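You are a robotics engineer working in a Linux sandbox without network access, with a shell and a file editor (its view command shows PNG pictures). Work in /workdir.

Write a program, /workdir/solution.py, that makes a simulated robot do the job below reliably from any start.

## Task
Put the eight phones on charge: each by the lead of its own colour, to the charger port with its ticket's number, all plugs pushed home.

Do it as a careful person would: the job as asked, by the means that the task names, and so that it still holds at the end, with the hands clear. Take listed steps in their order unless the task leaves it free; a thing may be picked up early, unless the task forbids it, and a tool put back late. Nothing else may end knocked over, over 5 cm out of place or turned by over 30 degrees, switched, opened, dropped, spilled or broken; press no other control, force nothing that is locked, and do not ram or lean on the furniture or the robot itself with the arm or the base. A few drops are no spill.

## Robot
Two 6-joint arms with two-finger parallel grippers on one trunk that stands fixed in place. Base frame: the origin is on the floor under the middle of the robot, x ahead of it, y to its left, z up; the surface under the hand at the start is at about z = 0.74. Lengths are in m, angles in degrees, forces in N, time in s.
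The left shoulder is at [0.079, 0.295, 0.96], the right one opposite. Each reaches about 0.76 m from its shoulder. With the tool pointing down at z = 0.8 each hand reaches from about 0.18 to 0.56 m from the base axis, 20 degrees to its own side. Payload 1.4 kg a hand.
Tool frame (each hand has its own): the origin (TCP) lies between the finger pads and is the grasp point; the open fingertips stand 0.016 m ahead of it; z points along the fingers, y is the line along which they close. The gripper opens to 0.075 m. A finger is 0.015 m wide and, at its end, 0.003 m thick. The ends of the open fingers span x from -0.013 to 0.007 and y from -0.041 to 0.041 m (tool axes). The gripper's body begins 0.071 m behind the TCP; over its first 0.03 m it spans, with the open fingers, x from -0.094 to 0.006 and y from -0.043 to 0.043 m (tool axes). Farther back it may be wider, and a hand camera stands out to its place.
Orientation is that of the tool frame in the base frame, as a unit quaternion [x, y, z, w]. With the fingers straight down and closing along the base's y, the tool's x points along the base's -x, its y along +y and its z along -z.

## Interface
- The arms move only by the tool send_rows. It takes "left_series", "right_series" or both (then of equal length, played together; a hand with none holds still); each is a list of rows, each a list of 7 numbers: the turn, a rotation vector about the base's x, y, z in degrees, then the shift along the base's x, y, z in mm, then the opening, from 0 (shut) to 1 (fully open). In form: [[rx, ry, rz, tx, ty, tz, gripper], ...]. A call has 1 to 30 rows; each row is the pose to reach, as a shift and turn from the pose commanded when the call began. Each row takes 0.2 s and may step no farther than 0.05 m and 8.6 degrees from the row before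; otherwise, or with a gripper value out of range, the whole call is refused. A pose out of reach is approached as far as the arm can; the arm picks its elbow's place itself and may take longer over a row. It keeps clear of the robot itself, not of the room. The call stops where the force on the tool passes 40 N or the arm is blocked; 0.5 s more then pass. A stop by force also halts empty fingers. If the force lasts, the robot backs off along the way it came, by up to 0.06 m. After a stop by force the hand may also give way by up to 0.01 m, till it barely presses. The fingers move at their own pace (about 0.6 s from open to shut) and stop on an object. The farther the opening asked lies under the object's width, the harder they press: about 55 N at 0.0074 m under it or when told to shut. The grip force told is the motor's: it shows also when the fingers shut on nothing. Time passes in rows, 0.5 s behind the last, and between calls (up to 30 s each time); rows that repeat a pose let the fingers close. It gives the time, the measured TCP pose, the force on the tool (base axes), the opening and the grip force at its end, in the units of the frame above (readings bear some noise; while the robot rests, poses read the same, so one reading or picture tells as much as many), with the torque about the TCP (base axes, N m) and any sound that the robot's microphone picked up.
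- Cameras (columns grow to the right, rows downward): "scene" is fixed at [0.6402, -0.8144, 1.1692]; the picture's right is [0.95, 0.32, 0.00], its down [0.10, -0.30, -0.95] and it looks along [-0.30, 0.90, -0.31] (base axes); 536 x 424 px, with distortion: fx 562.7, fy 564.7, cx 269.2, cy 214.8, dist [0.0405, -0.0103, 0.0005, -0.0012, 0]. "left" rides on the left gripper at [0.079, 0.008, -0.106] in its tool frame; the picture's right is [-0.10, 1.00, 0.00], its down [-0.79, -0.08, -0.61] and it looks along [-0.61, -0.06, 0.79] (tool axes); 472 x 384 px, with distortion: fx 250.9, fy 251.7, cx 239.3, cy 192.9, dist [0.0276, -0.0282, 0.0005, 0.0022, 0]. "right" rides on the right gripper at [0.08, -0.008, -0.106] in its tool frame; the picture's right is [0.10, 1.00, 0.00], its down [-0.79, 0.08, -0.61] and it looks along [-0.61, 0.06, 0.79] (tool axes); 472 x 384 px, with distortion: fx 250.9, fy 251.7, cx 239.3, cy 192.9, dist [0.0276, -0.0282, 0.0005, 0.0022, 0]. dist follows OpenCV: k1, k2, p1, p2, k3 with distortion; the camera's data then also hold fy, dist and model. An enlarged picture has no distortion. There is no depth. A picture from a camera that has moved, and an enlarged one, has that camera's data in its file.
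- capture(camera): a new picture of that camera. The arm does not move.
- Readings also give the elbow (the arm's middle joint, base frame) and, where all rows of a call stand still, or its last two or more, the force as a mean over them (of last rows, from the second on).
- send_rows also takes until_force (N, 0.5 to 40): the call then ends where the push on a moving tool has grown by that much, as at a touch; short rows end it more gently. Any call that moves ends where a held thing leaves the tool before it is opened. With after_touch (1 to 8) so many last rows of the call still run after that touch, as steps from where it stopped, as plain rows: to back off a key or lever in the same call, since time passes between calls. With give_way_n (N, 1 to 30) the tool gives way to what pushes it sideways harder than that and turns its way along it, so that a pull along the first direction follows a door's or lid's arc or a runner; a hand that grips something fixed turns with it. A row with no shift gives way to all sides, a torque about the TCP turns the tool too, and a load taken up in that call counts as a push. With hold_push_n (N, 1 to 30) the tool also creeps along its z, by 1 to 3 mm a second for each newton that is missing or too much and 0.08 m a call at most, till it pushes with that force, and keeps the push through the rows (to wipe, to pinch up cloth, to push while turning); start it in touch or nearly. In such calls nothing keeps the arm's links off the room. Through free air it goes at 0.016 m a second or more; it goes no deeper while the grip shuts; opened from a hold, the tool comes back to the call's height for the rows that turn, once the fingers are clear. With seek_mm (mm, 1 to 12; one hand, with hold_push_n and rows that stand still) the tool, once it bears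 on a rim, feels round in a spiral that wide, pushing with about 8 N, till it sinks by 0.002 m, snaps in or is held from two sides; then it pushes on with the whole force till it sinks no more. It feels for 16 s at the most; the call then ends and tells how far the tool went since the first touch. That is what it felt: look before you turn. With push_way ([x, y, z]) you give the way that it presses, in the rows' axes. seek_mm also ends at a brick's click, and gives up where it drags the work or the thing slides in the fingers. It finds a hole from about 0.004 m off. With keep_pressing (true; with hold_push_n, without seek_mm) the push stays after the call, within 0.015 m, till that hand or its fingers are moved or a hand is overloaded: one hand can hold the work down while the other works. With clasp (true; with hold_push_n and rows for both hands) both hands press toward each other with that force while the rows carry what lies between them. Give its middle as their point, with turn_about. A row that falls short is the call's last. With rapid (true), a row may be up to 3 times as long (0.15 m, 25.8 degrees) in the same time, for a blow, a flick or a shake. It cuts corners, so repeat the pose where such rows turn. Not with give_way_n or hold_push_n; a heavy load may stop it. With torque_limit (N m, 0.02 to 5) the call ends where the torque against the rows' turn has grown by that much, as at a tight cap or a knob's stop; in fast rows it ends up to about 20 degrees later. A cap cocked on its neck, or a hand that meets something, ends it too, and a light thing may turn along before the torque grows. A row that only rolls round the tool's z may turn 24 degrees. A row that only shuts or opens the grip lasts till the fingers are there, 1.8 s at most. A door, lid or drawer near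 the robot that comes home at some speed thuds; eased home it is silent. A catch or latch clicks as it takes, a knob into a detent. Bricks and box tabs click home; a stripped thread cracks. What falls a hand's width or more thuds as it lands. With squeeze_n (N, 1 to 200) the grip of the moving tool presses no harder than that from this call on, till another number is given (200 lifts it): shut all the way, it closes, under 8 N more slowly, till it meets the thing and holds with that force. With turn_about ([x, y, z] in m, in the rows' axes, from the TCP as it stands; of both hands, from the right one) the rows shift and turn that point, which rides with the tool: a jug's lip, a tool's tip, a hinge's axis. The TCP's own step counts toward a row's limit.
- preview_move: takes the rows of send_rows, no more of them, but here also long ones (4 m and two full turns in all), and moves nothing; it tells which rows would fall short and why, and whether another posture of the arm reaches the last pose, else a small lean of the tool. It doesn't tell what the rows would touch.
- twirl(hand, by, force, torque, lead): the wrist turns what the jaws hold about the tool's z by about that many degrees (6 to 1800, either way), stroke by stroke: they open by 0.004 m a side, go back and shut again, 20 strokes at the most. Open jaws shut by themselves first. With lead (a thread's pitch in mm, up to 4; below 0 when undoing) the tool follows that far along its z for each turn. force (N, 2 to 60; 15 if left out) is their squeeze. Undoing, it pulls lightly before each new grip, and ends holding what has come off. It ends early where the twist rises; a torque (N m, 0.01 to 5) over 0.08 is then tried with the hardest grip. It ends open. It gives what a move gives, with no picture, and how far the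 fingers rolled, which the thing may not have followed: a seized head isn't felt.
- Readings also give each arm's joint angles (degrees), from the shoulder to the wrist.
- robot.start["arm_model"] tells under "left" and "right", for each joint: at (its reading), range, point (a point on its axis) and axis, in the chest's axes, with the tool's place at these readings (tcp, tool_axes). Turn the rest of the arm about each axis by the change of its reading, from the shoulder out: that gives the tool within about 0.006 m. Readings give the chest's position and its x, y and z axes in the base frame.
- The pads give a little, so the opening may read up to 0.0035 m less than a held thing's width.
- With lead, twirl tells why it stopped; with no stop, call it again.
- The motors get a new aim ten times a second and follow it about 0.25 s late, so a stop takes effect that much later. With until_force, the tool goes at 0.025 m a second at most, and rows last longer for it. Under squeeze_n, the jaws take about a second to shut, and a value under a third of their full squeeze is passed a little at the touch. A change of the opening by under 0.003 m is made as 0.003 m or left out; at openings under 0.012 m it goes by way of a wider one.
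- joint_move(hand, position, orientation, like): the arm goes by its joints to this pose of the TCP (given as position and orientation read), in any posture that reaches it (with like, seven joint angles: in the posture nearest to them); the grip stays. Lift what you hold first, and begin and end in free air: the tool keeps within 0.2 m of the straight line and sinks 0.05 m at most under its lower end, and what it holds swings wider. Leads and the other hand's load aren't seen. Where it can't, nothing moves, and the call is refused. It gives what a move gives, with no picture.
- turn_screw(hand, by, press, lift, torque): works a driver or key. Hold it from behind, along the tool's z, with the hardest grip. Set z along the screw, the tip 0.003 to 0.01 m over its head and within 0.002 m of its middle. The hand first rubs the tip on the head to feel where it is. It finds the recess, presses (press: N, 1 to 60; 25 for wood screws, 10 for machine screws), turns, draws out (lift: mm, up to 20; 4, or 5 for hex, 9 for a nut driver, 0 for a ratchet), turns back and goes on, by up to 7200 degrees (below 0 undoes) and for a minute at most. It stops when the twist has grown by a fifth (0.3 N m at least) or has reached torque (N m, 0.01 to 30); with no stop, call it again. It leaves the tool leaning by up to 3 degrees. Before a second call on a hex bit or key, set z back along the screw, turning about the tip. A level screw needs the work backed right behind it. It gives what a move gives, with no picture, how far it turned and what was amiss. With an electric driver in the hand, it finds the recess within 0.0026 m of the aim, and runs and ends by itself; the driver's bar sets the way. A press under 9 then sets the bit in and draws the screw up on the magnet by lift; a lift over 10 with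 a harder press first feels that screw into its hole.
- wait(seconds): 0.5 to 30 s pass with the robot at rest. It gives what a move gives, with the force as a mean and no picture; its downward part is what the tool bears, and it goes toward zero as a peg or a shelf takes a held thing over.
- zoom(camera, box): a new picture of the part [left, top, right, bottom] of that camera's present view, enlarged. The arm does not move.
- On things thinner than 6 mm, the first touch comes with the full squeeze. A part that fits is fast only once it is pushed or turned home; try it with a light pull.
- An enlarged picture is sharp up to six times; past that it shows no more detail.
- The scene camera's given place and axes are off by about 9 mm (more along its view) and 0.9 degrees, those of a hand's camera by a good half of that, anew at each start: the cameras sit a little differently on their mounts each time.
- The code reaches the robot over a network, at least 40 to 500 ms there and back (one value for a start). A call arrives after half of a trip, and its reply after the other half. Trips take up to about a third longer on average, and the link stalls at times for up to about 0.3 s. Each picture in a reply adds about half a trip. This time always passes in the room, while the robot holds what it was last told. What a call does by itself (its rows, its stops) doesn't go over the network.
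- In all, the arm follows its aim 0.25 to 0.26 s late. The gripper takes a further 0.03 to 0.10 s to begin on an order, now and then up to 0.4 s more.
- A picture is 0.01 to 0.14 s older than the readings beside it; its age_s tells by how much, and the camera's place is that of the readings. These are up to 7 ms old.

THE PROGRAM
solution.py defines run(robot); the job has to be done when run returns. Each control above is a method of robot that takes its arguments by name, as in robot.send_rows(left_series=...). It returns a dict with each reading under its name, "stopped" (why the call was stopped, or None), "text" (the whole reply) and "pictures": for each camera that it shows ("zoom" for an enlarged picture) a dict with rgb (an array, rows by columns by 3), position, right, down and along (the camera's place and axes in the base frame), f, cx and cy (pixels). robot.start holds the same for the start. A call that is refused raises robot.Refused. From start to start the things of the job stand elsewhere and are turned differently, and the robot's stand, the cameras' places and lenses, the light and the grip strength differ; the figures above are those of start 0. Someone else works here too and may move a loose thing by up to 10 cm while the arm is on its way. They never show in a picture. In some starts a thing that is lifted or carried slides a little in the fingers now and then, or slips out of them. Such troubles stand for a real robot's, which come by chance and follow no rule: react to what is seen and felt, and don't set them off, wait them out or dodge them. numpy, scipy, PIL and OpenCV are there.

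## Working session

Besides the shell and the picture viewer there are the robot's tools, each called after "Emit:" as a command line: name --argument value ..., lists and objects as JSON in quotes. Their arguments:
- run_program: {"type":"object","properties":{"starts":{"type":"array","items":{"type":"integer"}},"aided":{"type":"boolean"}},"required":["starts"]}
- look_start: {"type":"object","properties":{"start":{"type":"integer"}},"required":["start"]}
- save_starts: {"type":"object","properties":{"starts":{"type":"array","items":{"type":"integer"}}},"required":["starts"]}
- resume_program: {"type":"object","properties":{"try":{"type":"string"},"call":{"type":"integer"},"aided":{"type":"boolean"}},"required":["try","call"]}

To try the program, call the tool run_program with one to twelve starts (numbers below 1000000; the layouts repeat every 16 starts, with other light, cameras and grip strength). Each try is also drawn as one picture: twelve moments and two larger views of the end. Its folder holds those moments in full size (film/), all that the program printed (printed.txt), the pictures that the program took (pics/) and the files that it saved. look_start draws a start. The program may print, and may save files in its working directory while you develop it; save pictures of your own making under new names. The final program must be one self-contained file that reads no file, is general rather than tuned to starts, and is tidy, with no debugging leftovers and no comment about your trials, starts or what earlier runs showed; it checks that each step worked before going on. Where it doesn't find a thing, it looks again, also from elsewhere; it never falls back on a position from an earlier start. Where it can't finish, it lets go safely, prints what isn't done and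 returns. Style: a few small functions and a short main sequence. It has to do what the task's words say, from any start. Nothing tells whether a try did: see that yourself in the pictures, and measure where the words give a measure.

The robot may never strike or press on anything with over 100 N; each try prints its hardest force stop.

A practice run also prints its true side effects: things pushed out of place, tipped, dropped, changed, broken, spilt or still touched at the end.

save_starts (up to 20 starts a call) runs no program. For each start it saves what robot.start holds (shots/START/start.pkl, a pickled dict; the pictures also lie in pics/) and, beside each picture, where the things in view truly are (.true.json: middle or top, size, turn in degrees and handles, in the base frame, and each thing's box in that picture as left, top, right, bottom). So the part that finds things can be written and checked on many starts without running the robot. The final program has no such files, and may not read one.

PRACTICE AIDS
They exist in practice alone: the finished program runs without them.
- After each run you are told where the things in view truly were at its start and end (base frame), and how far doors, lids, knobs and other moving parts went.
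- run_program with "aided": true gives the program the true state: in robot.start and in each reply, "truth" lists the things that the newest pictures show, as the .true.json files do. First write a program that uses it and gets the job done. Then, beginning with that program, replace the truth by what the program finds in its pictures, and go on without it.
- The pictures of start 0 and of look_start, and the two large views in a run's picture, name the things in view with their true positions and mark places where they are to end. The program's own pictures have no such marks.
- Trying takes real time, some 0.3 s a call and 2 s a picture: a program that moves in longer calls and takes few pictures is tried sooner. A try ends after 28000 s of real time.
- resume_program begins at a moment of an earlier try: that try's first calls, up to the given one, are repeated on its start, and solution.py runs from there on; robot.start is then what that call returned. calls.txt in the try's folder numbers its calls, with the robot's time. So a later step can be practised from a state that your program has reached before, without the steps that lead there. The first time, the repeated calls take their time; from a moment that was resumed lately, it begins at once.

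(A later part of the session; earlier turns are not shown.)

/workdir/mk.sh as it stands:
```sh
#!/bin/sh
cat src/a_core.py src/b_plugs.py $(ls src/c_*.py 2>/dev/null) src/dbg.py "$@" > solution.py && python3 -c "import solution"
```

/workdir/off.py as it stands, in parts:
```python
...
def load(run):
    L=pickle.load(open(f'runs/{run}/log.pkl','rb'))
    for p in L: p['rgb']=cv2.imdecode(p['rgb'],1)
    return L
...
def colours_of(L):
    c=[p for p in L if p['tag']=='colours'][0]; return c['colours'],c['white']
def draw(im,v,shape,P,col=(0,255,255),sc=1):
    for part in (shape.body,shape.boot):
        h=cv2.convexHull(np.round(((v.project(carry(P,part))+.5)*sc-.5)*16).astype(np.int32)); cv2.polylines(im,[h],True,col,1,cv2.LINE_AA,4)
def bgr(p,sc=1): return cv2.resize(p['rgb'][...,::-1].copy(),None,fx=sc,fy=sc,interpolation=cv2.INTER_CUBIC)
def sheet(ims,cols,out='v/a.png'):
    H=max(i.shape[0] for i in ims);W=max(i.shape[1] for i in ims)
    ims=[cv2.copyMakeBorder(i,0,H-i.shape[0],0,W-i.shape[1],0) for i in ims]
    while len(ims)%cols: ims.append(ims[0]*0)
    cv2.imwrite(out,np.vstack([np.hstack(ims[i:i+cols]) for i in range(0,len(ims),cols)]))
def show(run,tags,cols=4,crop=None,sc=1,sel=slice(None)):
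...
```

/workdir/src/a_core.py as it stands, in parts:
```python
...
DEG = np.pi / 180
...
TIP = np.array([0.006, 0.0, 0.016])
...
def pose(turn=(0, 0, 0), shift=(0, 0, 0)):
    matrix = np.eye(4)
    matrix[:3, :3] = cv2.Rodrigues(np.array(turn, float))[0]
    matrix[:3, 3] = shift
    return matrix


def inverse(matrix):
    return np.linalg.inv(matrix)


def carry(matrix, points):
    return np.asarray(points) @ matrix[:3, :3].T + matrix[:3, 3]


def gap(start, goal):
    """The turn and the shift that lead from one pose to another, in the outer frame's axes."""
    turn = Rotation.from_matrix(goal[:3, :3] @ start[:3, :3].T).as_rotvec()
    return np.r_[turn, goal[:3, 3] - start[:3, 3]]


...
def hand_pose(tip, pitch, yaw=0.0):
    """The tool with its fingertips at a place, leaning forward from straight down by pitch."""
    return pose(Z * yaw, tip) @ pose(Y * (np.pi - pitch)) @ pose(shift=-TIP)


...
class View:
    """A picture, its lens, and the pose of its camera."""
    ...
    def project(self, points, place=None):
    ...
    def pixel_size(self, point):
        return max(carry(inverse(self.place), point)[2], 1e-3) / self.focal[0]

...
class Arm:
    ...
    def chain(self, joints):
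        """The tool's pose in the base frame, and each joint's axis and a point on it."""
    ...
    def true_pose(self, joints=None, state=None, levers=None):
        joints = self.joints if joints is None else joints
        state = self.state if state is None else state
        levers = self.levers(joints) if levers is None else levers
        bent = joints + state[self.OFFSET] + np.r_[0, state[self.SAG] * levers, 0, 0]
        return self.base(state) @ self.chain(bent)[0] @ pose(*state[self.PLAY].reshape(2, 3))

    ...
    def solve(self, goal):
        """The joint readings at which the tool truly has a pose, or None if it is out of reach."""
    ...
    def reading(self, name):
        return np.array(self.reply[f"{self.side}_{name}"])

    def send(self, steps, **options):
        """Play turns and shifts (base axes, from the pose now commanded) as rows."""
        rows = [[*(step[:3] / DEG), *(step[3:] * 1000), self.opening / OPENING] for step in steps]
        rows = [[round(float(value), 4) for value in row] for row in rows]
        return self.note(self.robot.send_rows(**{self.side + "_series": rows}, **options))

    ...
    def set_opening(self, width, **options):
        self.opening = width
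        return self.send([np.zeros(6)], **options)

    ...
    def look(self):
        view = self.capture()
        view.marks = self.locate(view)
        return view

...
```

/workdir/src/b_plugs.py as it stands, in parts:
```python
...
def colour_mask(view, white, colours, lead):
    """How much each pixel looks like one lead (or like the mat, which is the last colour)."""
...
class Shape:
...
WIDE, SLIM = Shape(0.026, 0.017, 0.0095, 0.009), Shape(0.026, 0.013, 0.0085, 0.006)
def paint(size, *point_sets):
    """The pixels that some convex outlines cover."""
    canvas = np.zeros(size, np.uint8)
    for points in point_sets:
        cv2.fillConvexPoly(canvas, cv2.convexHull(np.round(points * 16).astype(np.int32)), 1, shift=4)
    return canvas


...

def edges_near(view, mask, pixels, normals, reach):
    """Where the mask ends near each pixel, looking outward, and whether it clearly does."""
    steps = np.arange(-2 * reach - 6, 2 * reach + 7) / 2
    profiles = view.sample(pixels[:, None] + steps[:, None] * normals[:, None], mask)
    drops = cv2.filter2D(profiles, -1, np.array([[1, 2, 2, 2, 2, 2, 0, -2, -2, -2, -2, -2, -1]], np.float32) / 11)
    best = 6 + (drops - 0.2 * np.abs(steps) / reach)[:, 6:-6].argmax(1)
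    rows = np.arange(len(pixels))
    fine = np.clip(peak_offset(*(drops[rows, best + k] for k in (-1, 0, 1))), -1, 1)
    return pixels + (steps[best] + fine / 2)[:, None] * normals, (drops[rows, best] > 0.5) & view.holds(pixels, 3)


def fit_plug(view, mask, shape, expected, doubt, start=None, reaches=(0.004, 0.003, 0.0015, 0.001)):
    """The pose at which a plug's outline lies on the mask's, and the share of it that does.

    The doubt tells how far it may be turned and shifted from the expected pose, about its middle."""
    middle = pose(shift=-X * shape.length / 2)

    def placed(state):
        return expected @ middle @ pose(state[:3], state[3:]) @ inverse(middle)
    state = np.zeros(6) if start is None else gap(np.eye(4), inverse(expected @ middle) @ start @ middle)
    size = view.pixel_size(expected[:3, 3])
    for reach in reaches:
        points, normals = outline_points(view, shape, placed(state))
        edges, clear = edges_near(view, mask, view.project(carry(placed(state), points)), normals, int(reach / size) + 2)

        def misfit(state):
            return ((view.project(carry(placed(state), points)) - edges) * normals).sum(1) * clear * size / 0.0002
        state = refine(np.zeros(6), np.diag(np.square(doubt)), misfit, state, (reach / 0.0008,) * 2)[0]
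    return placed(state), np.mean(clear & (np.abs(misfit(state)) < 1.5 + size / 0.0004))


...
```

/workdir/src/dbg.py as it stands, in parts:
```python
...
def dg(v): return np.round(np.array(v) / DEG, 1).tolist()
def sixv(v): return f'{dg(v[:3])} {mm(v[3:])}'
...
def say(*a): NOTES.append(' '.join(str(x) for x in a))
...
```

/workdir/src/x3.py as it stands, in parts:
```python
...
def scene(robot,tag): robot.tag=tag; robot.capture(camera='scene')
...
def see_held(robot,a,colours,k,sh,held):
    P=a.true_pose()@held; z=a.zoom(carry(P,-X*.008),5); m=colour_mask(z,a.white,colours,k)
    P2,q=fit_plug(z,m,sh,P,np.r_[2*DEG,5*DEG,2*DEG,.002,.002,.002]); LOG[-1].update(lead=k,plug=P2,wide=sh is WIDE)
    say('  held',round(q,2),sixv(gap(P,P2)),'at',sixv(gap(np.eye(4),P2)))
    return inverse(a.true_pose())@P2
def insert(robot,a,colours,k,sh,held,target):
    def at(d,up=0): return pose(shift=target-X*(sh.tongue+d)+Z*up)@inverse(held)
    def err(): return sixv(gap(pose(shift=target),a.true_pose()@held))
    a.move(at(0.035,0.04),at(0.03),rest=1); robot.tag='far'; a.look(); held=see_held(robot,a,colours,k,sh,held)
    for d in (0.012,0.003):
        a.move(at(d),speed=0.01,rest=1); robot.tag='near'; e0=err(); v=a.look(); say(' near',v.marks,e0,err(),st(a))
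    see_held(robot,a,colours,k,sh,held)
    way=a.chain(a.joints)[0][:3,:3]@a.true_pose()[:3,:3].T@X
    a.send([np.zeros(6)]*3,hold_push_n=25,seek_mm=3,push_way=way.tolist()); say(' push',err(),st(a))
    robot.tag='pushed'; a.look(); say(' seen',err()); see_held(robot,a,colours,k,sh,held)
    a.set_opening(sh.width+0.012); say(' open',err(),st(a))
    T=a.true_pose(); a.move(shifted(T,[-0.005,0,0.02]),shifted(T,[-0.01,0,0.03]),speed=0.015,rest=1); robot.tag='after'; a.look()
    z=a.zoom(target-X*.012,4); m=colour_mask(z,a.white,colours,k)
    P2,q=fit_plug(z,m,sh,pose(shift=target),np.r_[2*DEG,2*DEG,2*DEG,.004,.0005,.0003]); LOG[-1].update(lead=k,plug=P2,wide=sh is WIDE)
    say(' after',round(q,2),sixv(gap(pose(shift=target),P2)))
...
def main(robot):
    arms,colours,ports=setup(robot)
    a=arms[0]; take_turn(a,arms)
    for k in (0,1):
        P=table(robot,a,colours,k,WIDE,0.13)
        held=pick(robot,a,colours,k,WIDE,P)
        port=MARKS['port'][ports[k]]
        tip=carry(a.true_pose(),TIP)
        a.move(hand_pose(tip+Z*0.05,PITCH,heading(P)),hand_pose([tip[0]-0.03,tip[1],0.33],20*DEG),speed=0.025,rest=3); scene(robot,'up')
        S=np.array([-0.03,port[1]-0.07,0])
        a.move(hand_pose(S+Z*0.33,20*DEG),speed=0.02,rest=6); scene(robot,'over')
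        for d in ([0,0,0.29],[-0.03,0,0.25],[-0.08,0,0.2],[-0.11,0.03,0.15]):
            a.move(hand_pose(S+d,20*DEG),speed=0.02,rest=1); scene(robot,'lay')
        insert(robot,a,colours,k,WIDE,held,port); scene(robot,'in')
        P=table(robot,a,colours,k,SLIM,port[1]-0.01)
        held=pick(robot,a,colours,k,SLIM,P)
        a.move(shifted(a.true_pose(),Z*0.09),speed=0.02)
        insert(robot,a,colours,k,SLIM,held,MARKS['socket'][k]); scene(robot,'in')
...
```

View /workdir/v/a.png

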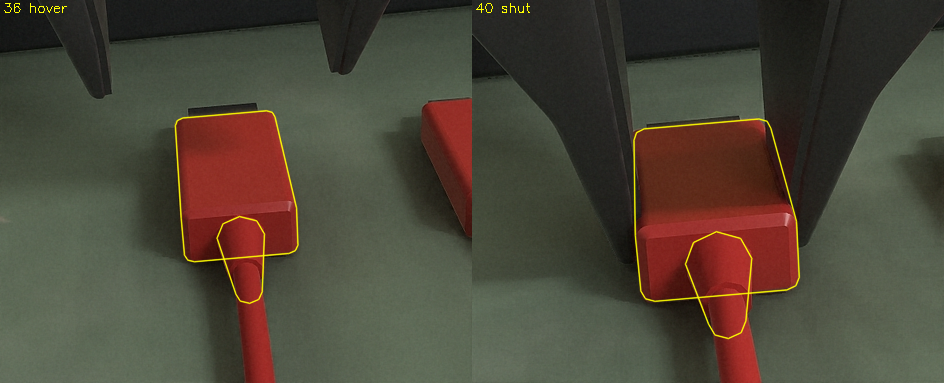

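```bash
cd /workdir; python3 - <<'E'
s=open('src/b_plugs.py').read()
s=s.replace('''def edges_near''','''def between_fingers(view, shape, place, tool, points):
    """Which points of a held plug the fingers don't hide."""
    eye = carry(inverse(place), view.place[:3, 3])
    depth = carry(inverse(tool) @ place, np.vstack([eye, points]))[:, 0] - TIP[0]
    passing = eye[1] + (points[:, 1] - eye[1]) * depth[0] / (depth[0] - depth[1:])
    return (depth[1:] > 0) | (np.abs(passing) < shape.width / 2 - 0.0002)


def edges_near''')
s=s.replace("def fit_plug(view, mask, shape, expected, doubt, start=None, reaches","def fit_plug(view, mask, shape, expected, doubt, tool=None, start=None, reaches")
s=s.replace('''        edges, clear = edges_near''','''        if tool is not None:
            seen = between_fingers(view, shape, placed(state), tool, points)
            points, normals = points[seen], normals[seen]
        edges, clear = edges_near''')
open('src/b_plugs.py','w').write(s)
s=open('src/x3.py').read()
s=s.replace("np.r_[2*DEG,5*DEG,2*DEG,.002,.002,.002])","np.r_[2*DEG,5*DEG,2*DEG,.002,.002,.002],a.true_pose())")
s=s.replace("0.33],20*DEG)","0.33],50*DEG)").replace("Z*0.33,20*DEG)","Z*0.33,50*DEG)").replace("S+d,20*DEG)","S+d,(30+(d[2]-.15)*130)*DEG)")
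open('src/x3.py','w').write(s)
E
./mk.sh src/x3.py
```

```text
(no output)
```

Emit:
run_program --starts '[5]'

```text
start 5: the program ran to its end; ended at 237 s after 157 calls; force stops 0; side effects: none; picture: runs/010_start5/film.png
truly, at the start (base frame, m): red charging lead middle [0.371, 0.289, 0.742]; red wide plug middle [0.457, 0.305, 0.745], turned -92.0 degrees; red slim plug middle [0.454, 0.265, 0.744], turned -92.0 degrees; yellow charging lead middle [0.302, 0.102, 0.742]; yellow wide plug middle [0.388, 0.115, 0.745], turned -95.0 degrees; yellow slim plug middle [0.383, 0.075, 0.744], turned -95.0 degrees; blue charging lead middle [0.319, 0.392, 0.742]; blue wide plug middle [0.406, 0.391, 0.745], turned -104.0 degrees; blue slim plug middle [0.395, 0.352, 0.744], turned -104.0 degrees; white charging lead middle [0.318, -0.071, 0.742]; white wide plug middle [0.392, -0.025, 0.745], turned -71.0 degrees; white slim plug middle [0.404, -0.063, 0.744], turned -71.0 degrees; green charging lead middle [0.317, 0.232, 0.742]; green wide plug middle [0.403, 0.221, 0.745], turned -110.0 degrees; green slim plug middle [0.388, 0.184, 0.744], turned -110.0 degrees; pink charging lead middle [0.377, 0.029, 0.742]
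truly, at the end (base frame, m): red charging lead middle [0.446, 0.334, 0.791]; red wide plug middle [0.499, 0.297, 0.762], turned -97.0 degrees; red slim plug middle [0.543, 0.346, 0.799], turned -84.0 degrees; yellow charging lead middle [0.461, 0.285, 0.787]; yellow wide plug middle [0.508, 0.229, 0.748], turned -130.0 degrees; yellow slim plug middle [0.543, 0.267, 0.804], turned -90.0 degrees; blue charging lead middle [0.319, 0.392, 0.742]; blue wide plug middle [0.406, 0.391, 0.745], turned -104.0 degrees; blue slim plug middle [0.395, 0.352, 0.744], turned -104.0 degrees; white charging lead middle [0.318, -0.071, 0.742]; white wide plug middle [0.392, -0.025, 0.745], turned -71.0 degrees; white slim plug middle [0.404, -0.063, 0.744], turned -71.0 degrees; green charging lead middle [0.317, 0.232, 0.742]; green wide plug middle [0.403, 0.221, 0.745], turned -111.0 degrees; green slim plug middle [0.388, 0.184, 0.744], turned -110.0 degrees; pink charging lead middle [0.377, 0.029, 0.742]
```

```bash
cd /workdir; cut -c1-330 runs/010_start5/notes.txt; python3 -c "
from off import *
show('010_start5',['up','over','lay','in'],4,(130,0,490,400))"
```

```text
fingers True [-0.2, 0.1, 1.1] [4.7, 2.1, 1.0]
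fingers True [0.1, -0.4, 0.3] [-4.9, 0.3, -0.7]
found [(0.88, False, [-48.0, 216.3], 0), (0.75, True, [-56.0, 175.3], 0)]
hover 0.91 1.0 [-0.2, -0.2, -2.2] [1.3, -1.0, -0.3]
 down [-0.1, -0.1, 0.2] [-0.9, 0.4, -0.7] F[-1.4, 1.0, 4.8] w0.031 g0.1 None
 shut [-0.1, -0.2, 0.2] [0.2, 0.2, 0.3] F[0.4, -1.2, 2.2] w0.0158 g58.1 None
 seen [-0.1, -0.2, 0.0] [0.2, -1.9, 0.2]
  held 0.89 [0.8, 1.3, -0.8] [-1.5, -0.1, 0.6] at [0.5, 1.1, -3.1] [-48.3, 213.3, 5.1]
  held 0.97 [-0.0, 0.0, 0.2] [0.5, 0.0, -0.3] at [-0.0, 0.0, -0.1] [-38.1, 204.0, 20.5]
 near 8 [-0.1, -0.1, -0.1] [-20.8, -0.7, 0.1] [-0.0, -0.1, -0.0] [-20.9, -0.6, 0.1] F[-1.3, -0.4, 0.0] w0.0158 g58.0 None
 near 6 [0.0, -0.2, -0.1] [-11.5, -0.7, 0.7] [-0.0, -0.2, -0.1] [-11.6, -0.7, 0.7] F[-1.2, 0.3, 0.6] w0.0158 g58.1 None
  held 0.99 [0.3, -0.4, 0.3] [0.2, 0.1, 0.0] at [0.3, -0.6, 0.2] [-11.4, 204.4, 20.7]
   [61] ['the left tool went since the first touch: [0.0071, 0.0, 0.0074]']
 push [0.4, 16.9, 0.6] [-1.3, -2.2, 2.4] F[-14.1, 0.4, 1.8] w0.0158 g58.0 None
 seen [0.5, 17.3, 1.1] [-4.9, -0.4, 1.9]
  held 0.89 [-0.4, -0.4, -0.7] [-0.4, -0.3, 0.5] at [0.3, 16.8, 0.3] [-5.2, 204.3, 22.4]
 open [1.3, 15.7, 0.7] [1.8, 1.5, 3.5] F[-10.4, 1.7, 3.8] w0.0284 g0.1 None
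 after 0.3 [-1.2, -0.6, -1.6] [-0.7, -0.1, 0.6]
found [(0.83, False, [-63.7, 118.3], -30), (0.7, True, [-69.0, 117.5], -40)]
hover 0.89 0.95 [-0.1, 0.0, -5.6] [0.7, -3.3, -0.8]
 down [-0.2, 0.0, -0.1] [-1.2, -0.7, 0.2] F[-0.9, -0.2, 4.0] w0.027 g0.1 None
 shut [-0.2, 0.1, -0.1] [-1.4, -1.2, 0.1] F[0.2, 0.0, 1.8] w0.0115 g58.1 None
 seen [-0.2, 0.1, -0.2] [-2.1, -0.9, 0.3]
  held 0.77 [1.3, 0.2, -0.8] [-1.9, 1.0, 1.1] at [1.0, 0.6, -36.4] [-66.1, 114.3, 4.6]
  held 0.76 [-0.7, -0.7, 0.4] [-0.4, 0.2, 0.4] at [-0.7, -0.8, 0.3] [5.8, 258.3, 58.4]
 near 5 [0.0, -0.4, -0.1] [-17.0, -0.3, 1.5] [-0.1, -0.4, -0.1] [-17.5, -0.1, 1.1] F[-2.3, -0.1, 0.3] w0.0115 g57.7 None
 near 4 [-0.2, 0.1, -0.2] [-9.6, 0.3, 0.8] [-0.1, 0.0, -0.2] [-9.5, 0.3, 1.0] F[-2.3, -0.4, 0.1] w0.0115 g57.4 None
  held 0.8 [0.5, -0.3, 0.4] [-0.6, 0.2, 0.4] at [0.4, -0.2, 0.2] [34.1, 259.5, 58.9]
   [87] ['the left tool went since the first touch: [0.0068, -0.0006, 0.0064]']
 push [0.3, 17.0, 0.5] [0.3, -1.8, 2.1] F[-19.4, 0.4, -0.1] w0.0115 g58.1 None
 seen [0.3, 17.4, 0.8] [-3.5, -0.1, 1.9]
  held 0.45 [-0.4, 0.6, -0.6] [-0.8, -0.2, 0.3] at [0.0, 18.0, 0.1] [39.9, 258.7, 59.8]
 open [0.5, 1.6, 0.2] [67.0, 0.1, 21.4] F[1.4, -0.3, -0.4] w0.0248 g0.1 None
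 after 0.25 [3.0, 0.3, 2.8] [-2.0, -0.6, 0.0]
found [(0.88, False, [-116.0, 25.8], 0), (0.81, False, [-119.0, -13.2], 0)]
hover 0.94 0.97 [-0.2, 0.2, -5.5] [-1.6, -1.5, 1.2]
 down [-0.0, -0.3, 0.6] [1.0, 0.1, 1.8] F[-0.6, 0.5, 1.0] w0.031 g0.0 None
 shut [0.0, -0.3, 0.6] [0.7, 0.2, 1.2] F[-1.0, 0.1, 0.9] w0.0158 g57.7 None
 seen [0.1, -0.2, 0.4] [0.5, 0.2, 1.2]
  held 0.62 [-0.2, 0.4, -2.7] [-1.1, -0.9, 0.5] at [-0.5, 0.6, -8.2] [-118.6, 23.8, 6.4]
  held 0.71 [-0.3, 0.3, 0.1] [0.9, -0.0, -0.5] at [-0.2, 0.4, -0.0] [-39.3, 123.3, 19.7]
 near 5 [-0.1, -0.1, 0.1] [-18.0, 0.3, 0.5] [-0.2, -0.1, -0.2] [-18.2, -1.8, 0.8] F[-1.5, 0.0, 0.4] w0.0158 g58.0 None
 near 4 [-0.1, -0.1, -0.0] [-12.5, 0.2, -1.1] [-0.1, -0.1, -0.0] [-12.3, 0.5, -0.7] F[-1.2, 0.7, 0.0] w0.0158 g58.0 None
  held 0.71 [0.3, 0.0, -0.2] [-0.5, -0.1, 0.3] at [0.3, -0.1, -0.2] [-12.8, 123.4, 19.6]
   [124] ['the left tool went since the first touch: [0.0015, -0.001, 0.0084]', 'stopped in row 3 (left hand): it sank and bears again, or is held from two sides; the commanded pose is now the measured one']
 push [0.2, 17.7, -0.7] [-14.0, 0.8, 1.7] F[4.4, -1.5, -1.1] w0.0158 g58.0 stopped in row 3 (left hand): it sank and bears again, or is held from two sides; the commanded pose is now the measured one
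 seen [-0.0, 17.3, -0.9] [-10.2, -0.8, 3.2]
  held 0.75 [-0.1, -0.4, -0.6] [-0.4, -0.2, 0.5] at [-0.1, 16.9, -1.5] [-10.6, 122.0, 23.7]
 open [-0.2, 16.3, -0.9] [-8.6, -1.0, 4.0] F[1.6, -0.4, -0.1] w0.0288 g0.2 None
 after 0.31 [-0.5, -2.0, -3.2] [-2.8, -2.1, 0.4]
found [(0.88, False, [-87.6, 16.0], -50), (0.65, False, [-7.8, 121.5], -19)]
hover 0.93 0.99 [-0.8, 0.8, 2.9] [-0.6, 1.1, 1.4]
 down [-0.3, -0.1, -0.6] [0.0, -1.2, -0.1] F[-1.8, 1.8, 9.9] w0.027 g0.2 None
 shut [-0.5, -0.0, -0.3] [0.2, -1.7, 0.0] F[-0.5, 0.9, 4.4] w0.0115 g57.8 None
 seen [-0.5, -0.1, -0.2] [0.8, -0.8, 0.5]
  held 0.79 [1.6, 0.5, 0.0] [-1.3, 2.2, 0.6] at [0.2, 1.5, -47.1] [-89.6, 19.2, 6.3]
  held 0.7 [-0.6, -0.5, -4.7] [-0.1, -2.0, 0.2] at [-0.3, -0.4, -4.9] [9.8, 173.0, 58.4]
 near 5 [0.0, -0.3, -0.2] [-17.4, -0.7, 0.5] [0.1, -0.3, -0.1] [-17.7, 0.4, 0.2] F[-1.9, 0.3, 0.4] w0.0115 g57.5 None
 near 4 [-0.0, 0.3, 0.3] [-10.1, 0.3, -0.5] [-0.1, 0.3, 0.3] [-10.0, -0.5, 0.2] F[-2.4, 0.4, 1.1] w0.0115 g58.8 None
  held 0.64 [-0.2, 0.1, -1.3] [-0.0, -0.6, 0.0] at [-0.3, 0.4, -1.0] [34.1, 176.0, 57.7]
   [150] ['the left tool went since the first touch: [0.0095, -0.001, 0.0112]']
 push [0.3, 24.4, -0.1] [-1.4, 1.0, 6.8] F[-20.6, 0.2, -3.1] w0.0115 g58.5 None
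 seen [0.3, 24.7, -0.4] [-6.5, -1.5, 5.5]
  held 0.47 [0.3, -10.9, -0.5] [1.8, -0.1, 3.3] at [0.7, 13.8, -0.8] [39.4, 175.3, 66.2]
 open [-0.4, 9.3, -0.1] [64.0, -1.9, 17.8] F[-1.6, 0.8, -0.5] w0.0248 g0.0 None
 after 0.18 [1.3, -2.7, 2.2] [-2.2, 0.6, 1.1]
```

View /workdir/v/a.png

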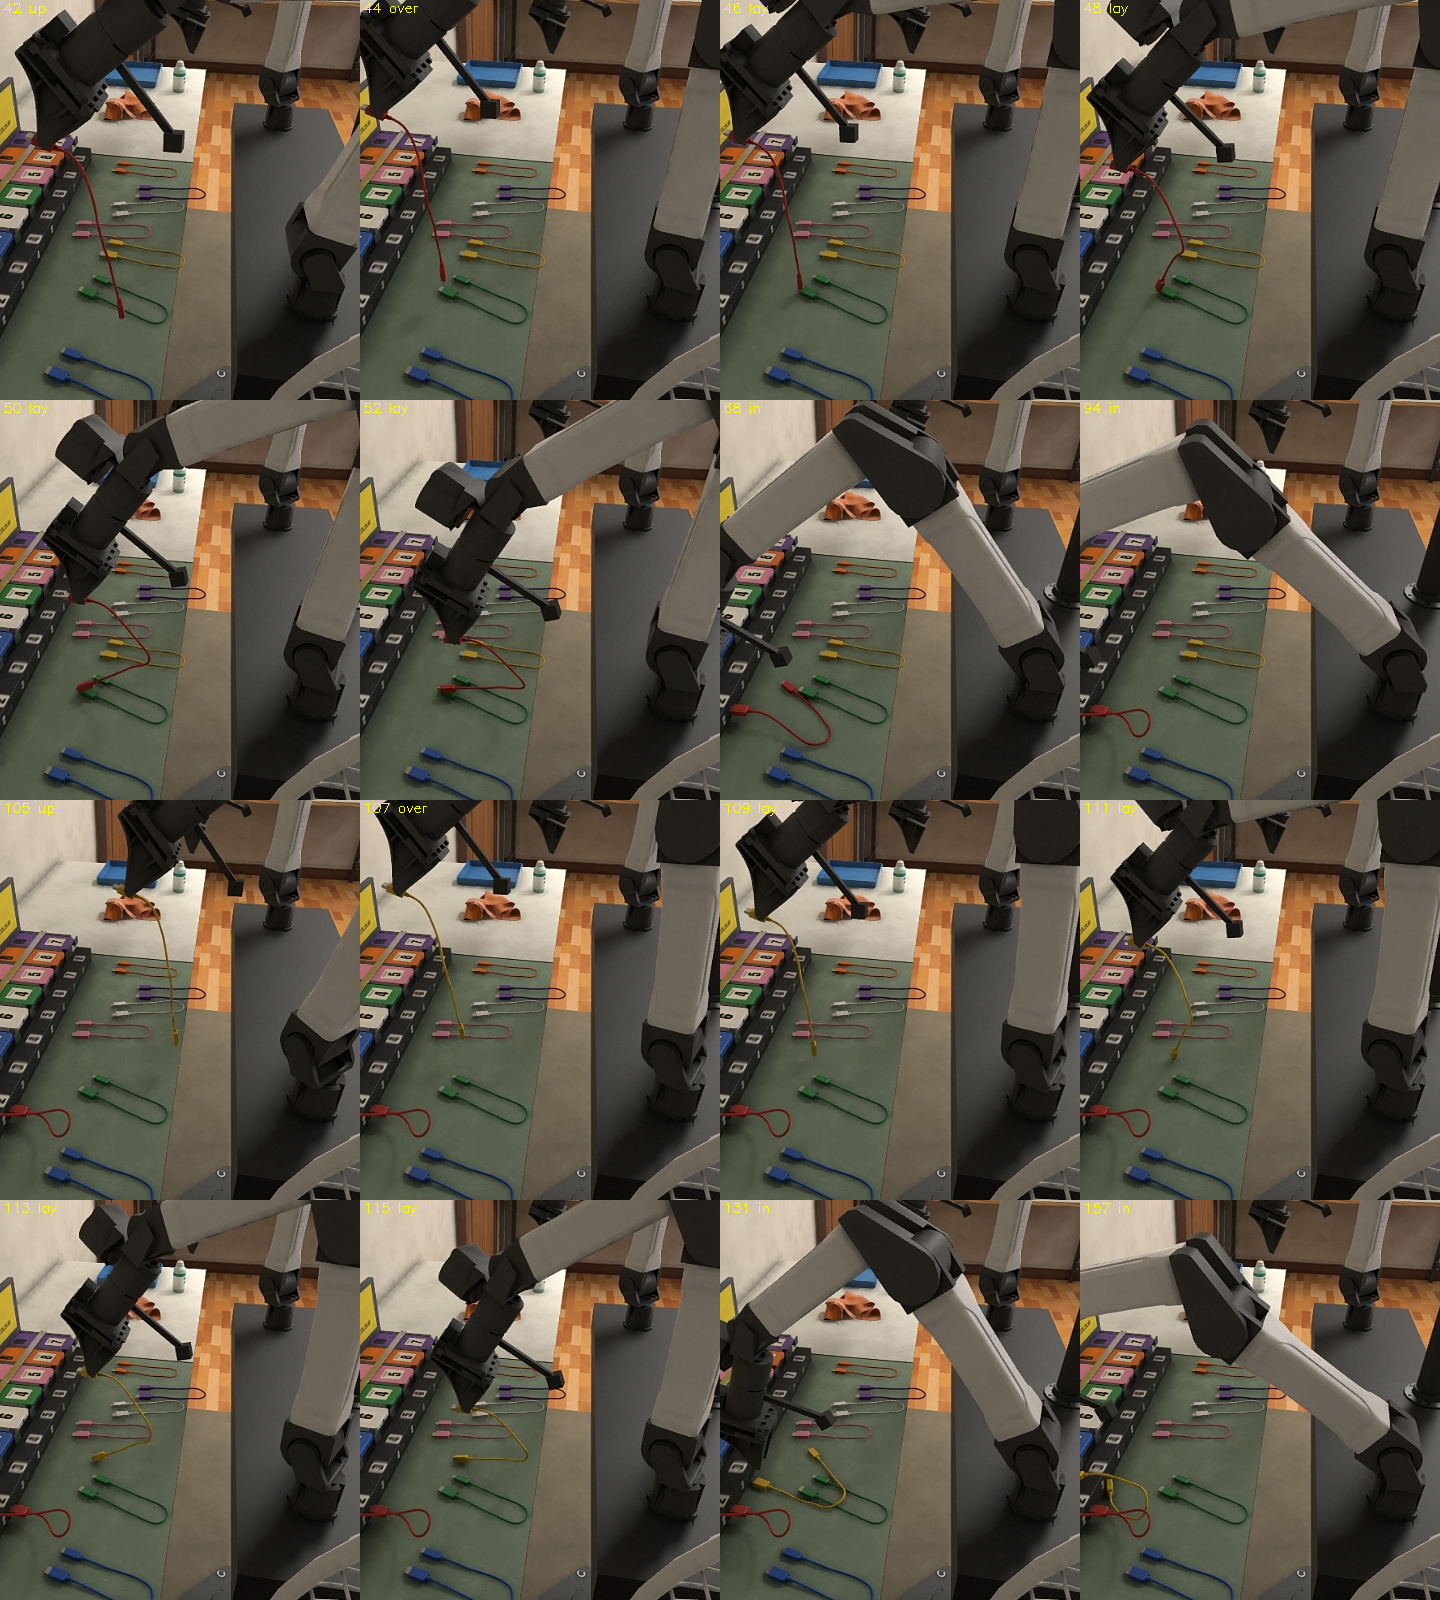

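```bash
cd /workdir; python3 -c "
from off import *
show('010_start5',['shut','far','pushed'],4,(70,20,400,330))"
```

```text
(no output)
```

View /workdir/v/a.png

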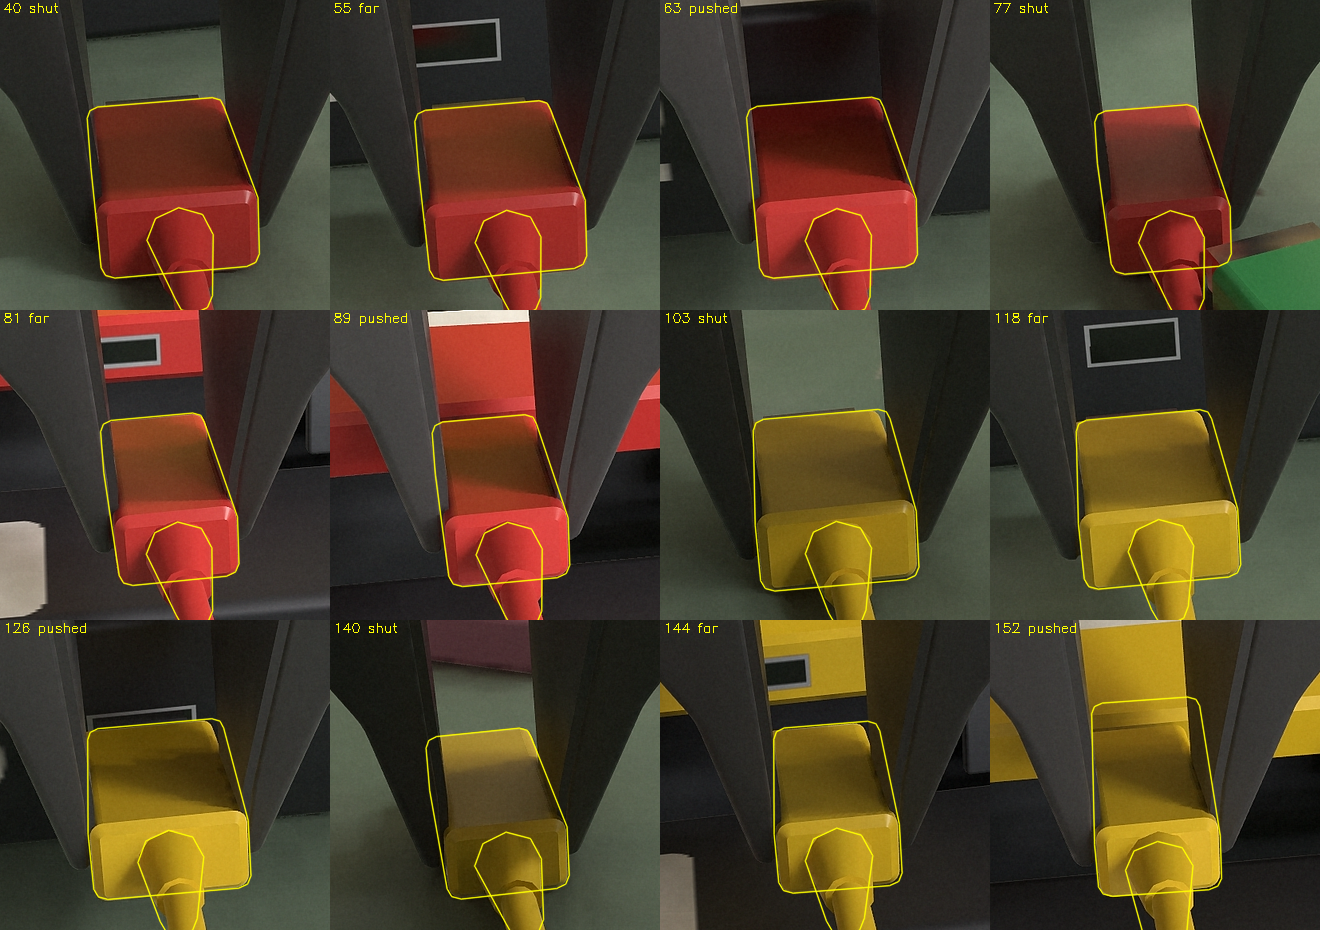

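```bash
cd /workdir; python3 - <<'E'
s=open('src/b_plugs.py').read()
s=s.replace('''    size = view.pixel_size(expected[:3, 3])
''','''    size = view.pixel_size(expected[:3, 3])
    # Dark fingers mirror the plug's colour, so dim pixels count less.
    value = cv2.GaussianBlur(view.rgb.max(2), (0, 0), 0.6)
    body = paint(mask.shape, view.project(carry(placed(state), shape.body))) * mask > 0.8
    mask = mask * np.clip(value / np.percentile(value[body], 30), 0, 1) ** 2 if body.any() else mask
''')
s=s.replace("(drops[rows, best] > 0.5)","(drops[rows, best] > 0.4)")
open('src/b_plugs.py','w').write(s)
E
cat > t.py <<'E'
from off import *
L=load('010_start5'); C,W=colours_of(L); ims=[]
nom=inverse(hand_pose([-0.019,0,0],30*DEG))
for p in L:
    if 'lead' not in p or p['tag'] not in('shut','far','near','pushed'): continue
    v=View(p,p['place']); sh=WIDE if p['wide'] else SLIM; m=colour_mask(v,W[p['side']],C,p['lead'])
    P=p['tool']@nom@pose(shift=Z*(sh.height/2-.0008))
    P2,q=fit_plug(v,m,sh,P,np.r_[2*DEG,6*DEG,2*DEG,.003,.002,.003],p['tool'])
    print(p['n'],p['tag'],round(q,2),sixv(gap(np.eye(4),inverse(P)@P2)))
    im=bgr(p); draw(im,v,sh,P2); 
    if p['tag']!='near': ims.append(im[::-1,::-1][90:330,120:360])
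sheet(ims,6)
E
python3 t.py
```

```text
40 shut 0.86 [0.9, 1.2, -1.0] [-1.2, -0.3, -0.1]
55 far 0.85 [0.3, 1.4, -1.0] [-1.2, -0.3, -0.2]
60 near 0.85 [0.6, 1.2, -0.8] [-1.4, -0.3, -0.1]
63 pushed 0.86 [0.4, 0.9, -1.0] [-1.5, -0.3, 0.0]
77 shut 0.74 [0.5, 1.1, -0.2] [-1.0, -0.1, 0.0]
81 far 0.65 [-0.0, 0.6, -0.7] [-1.6, -0.3, 0.4]
86 near 0.51 [-0.2, 0.7, -1.0] [-1.6, -0.3, 0.4]
89 pushed 0.5 [0.3, -6.4, -0.6] [-1.4, -0.2, 2.8]
103 shut 0.81 [-0.1, 1.0, -0.6] [0.1, -0.1, -0.3]
118 far 0.84 [-0.2, 0.9, -0.7] [0.1, -0.2, -0.4]
123 near 0.84 [-0.2, 1.1, -0.7] [-0.1, -0.1, -0.4]
126 pushed 0.85 [-0.2, 0.9, -0.7] [-0.5, -0.1, -0.1]
140 shut 0.75 [-0.5, 1.0, 0.1] [-0.9, 0.1, 0.2]
144 far 0.81 [0.0, 0.7, -0.6] [-1.1, -0.1, 0.4]
149 near 0.77 [0.3, 0.9, -1.0] [-1.1, -0.3, 0.3]
152 pushed 0.56 [-0.1, 0.4, -1.2] [-1.3, -0.3, 0.5]
```

View /workdir/v/a.png

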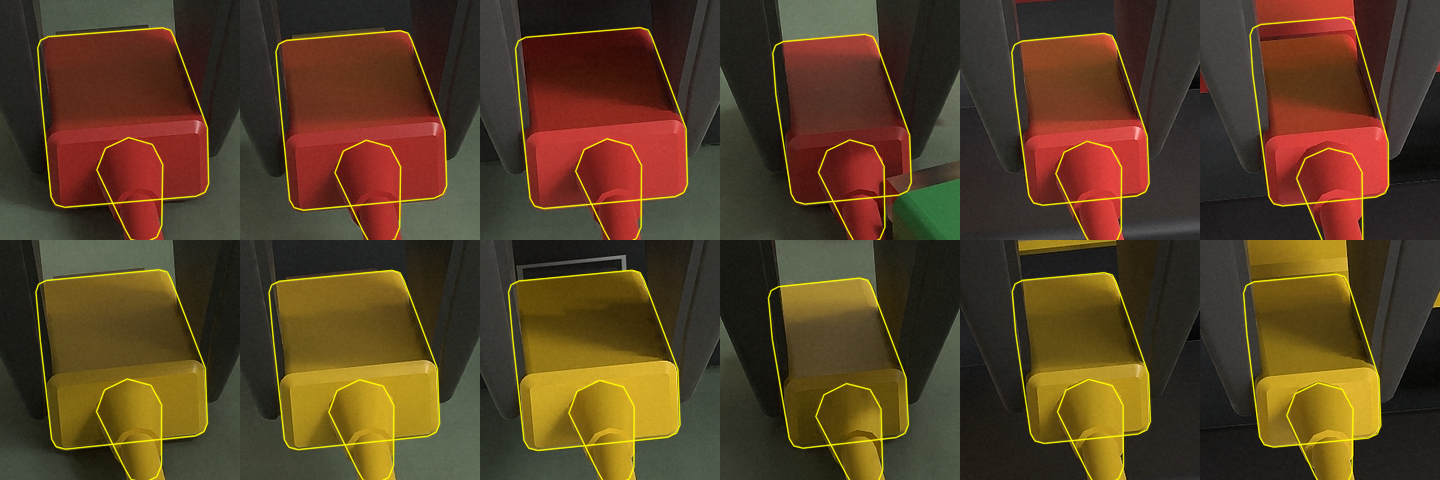

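```bash
cd /workdir; python3 - <<'E'
s=open('src/x3.py').read()
a=s.index("    way=a.chain"); b=s.index("    a.set_opening(sh.width+0.012)")
s=s[:a]+'''    K=np.array([80,80,80,12,10,10.]); aim=a.chain(a.joints)[0]; qa=a.joints
    def lean(x,F,n=3):
        nonlocal aim,qa
        goal=pose(shift=target+X*x)@inverse(held); q=a.solve(goal); tool,axes,pts=a.chain(q)
        R=tool@inverse(goal); f=R[:3,:3]@X*F; p=carry(R,target+X*x)
        qa=q+(np.cross(p-pts,f)*axes).sum(1)/K; new=a.chain(qa)[0]; step=gap(aim,new)
        n=max(n,int(np.linalg.norm(step[:3])/(4*DEG))+1)
        a.send(list(np.linspace(0,1,n+1)[1:,None]*step)+[step]*2); aim=a.chain(a.joints)[0] if a.reply['stopped'] else new
        tool,axes,pts=a.chain(a.joints); Fr=a.reading('mean force') if a.side+'_mean force' in a.reply else a.reading('force')
        tau=-((np.cross(tool[:3,3]-pts,Fr)+a.reading('torque'))*axes).sum(1)
        say(f' lean {x*1000:.1f} {F}',err(),Fr.tolist(),'dq',dg(qa-a.joints),'tau',tau.round(2).tolist(),a.reply['stopped'] or '')
        return gap(pose(shift=target),a.true_pose()@held)[3]
    x=lean(-sh.tongue+0.002,0)
    for F in (3,6,10,14,18,22):
        x=lean(min(x+0.002,0),F)
    robot.tag='pushed'; S=a.state.copy(),a.cov; a.look(); say(' seen',err()); see_held(robot,a,colours,k,sh,held); a.state,a.cov=S
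    lean(0,0); a.look(); say(' seen',err())
'''+s[b:]
s=s.replace("scene(robot,'up')","0").replace("scene(robot,'over')","0").replace("scene(robot,'lay')","0")
open('src/x3.py','w').write(s)
E
./mk.sh src/x3.py
```

```text
(no output)
```

Emit:
run_program --starts '[5]'

```text
start 5: the program ran to its end; ended at 223 s after 177 calls; force stops 3, the hardest at 45 N; side effects: none; picture: runs/011_start5/film.png
truly, at the start (base frame, m): red charging lead middle [0.371, 0.289, 0.742]; red wide plug middle [0.457, 0.305, 0.745], turned -92.0 degrees; red slim plug middle [0.454, 0.265, 0.744], turned -92.0 degrees; yellow charging lead middle [0.302, 0.102, 0.742]; yellow wide plug middle [0.388, 0.115, 0.745], turned -95.0 degrees; yellow slim plug middle [0.383, 0.075, 0.744], turned -95.0 degrees; blue charging lead middle [0.319, 0.392, 0.742]; blue wide plug middle [0.406, 0.391, 0.745], turned -104.0 degrees; blue slim plug middle [0.395, 0.352, 0.744], turned -104.0 degrees; white charging lead middle [0.318, -0.071, 0.742]; white wide plug middle [0.392, -0.025, 0.745], turned -71.0 degrees; white slim plug middle [0.404, -0.063, 0.744], turned -71.0 degrees; green charging lead middle [0.317, 0.232, 0.742]; green wide plug middle [0.403, 0.221, 0.745], turned -110.0 degrees; green slim plug middle [0.388, 0.184, 0.744], turned -110.0 degrees; pink charging lead middle [0.377, 0.029, 0.742]
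truly, at the end (base frame, m): red charging lead middle [0.498, 0.401, 0.77]; red wide plug middle [0.498, 0.308, 0.748], turned 26.0 degrees; red slim plug middle [0.555, 0.345, 0.81], turned -180.0 degrees; yellow charging lead middle [0.412, 0.215, 0.753]; yellow wide plug middle [0.5, 0.212, 0.758], turned -89.0 degrees; yellow slim plug middle [0.482, 0.227, 0.748], turned -65.0 degrees; blue charging lead middle [0.319, 0.392, 0.742]; blue wide plug middle [0.406, 0.391, 0.745], turned -104.0 degrees; blue slim plug middle [0.395, 0.352, 0.744], turned -104.0 degrees; white charging lead middle [0.318, -0.071, 0.742]; white wide plug middle [0.392, -0.025, 0.745], turned -71.0 degrees; white slim plug middle [0.404, -0.063, 0.744], turned -71.0 degrees; green charging lead middle [0.315, 0.231, 0.742]; green wide plug middle [0.403, 0.221, 0.745], turned -110.0 degrees; green slim plug middle [0.386, 0.183, 0.744], turned -108.0 degrees; pink charging lead middle [0.377, 0.029, 0.742]
```

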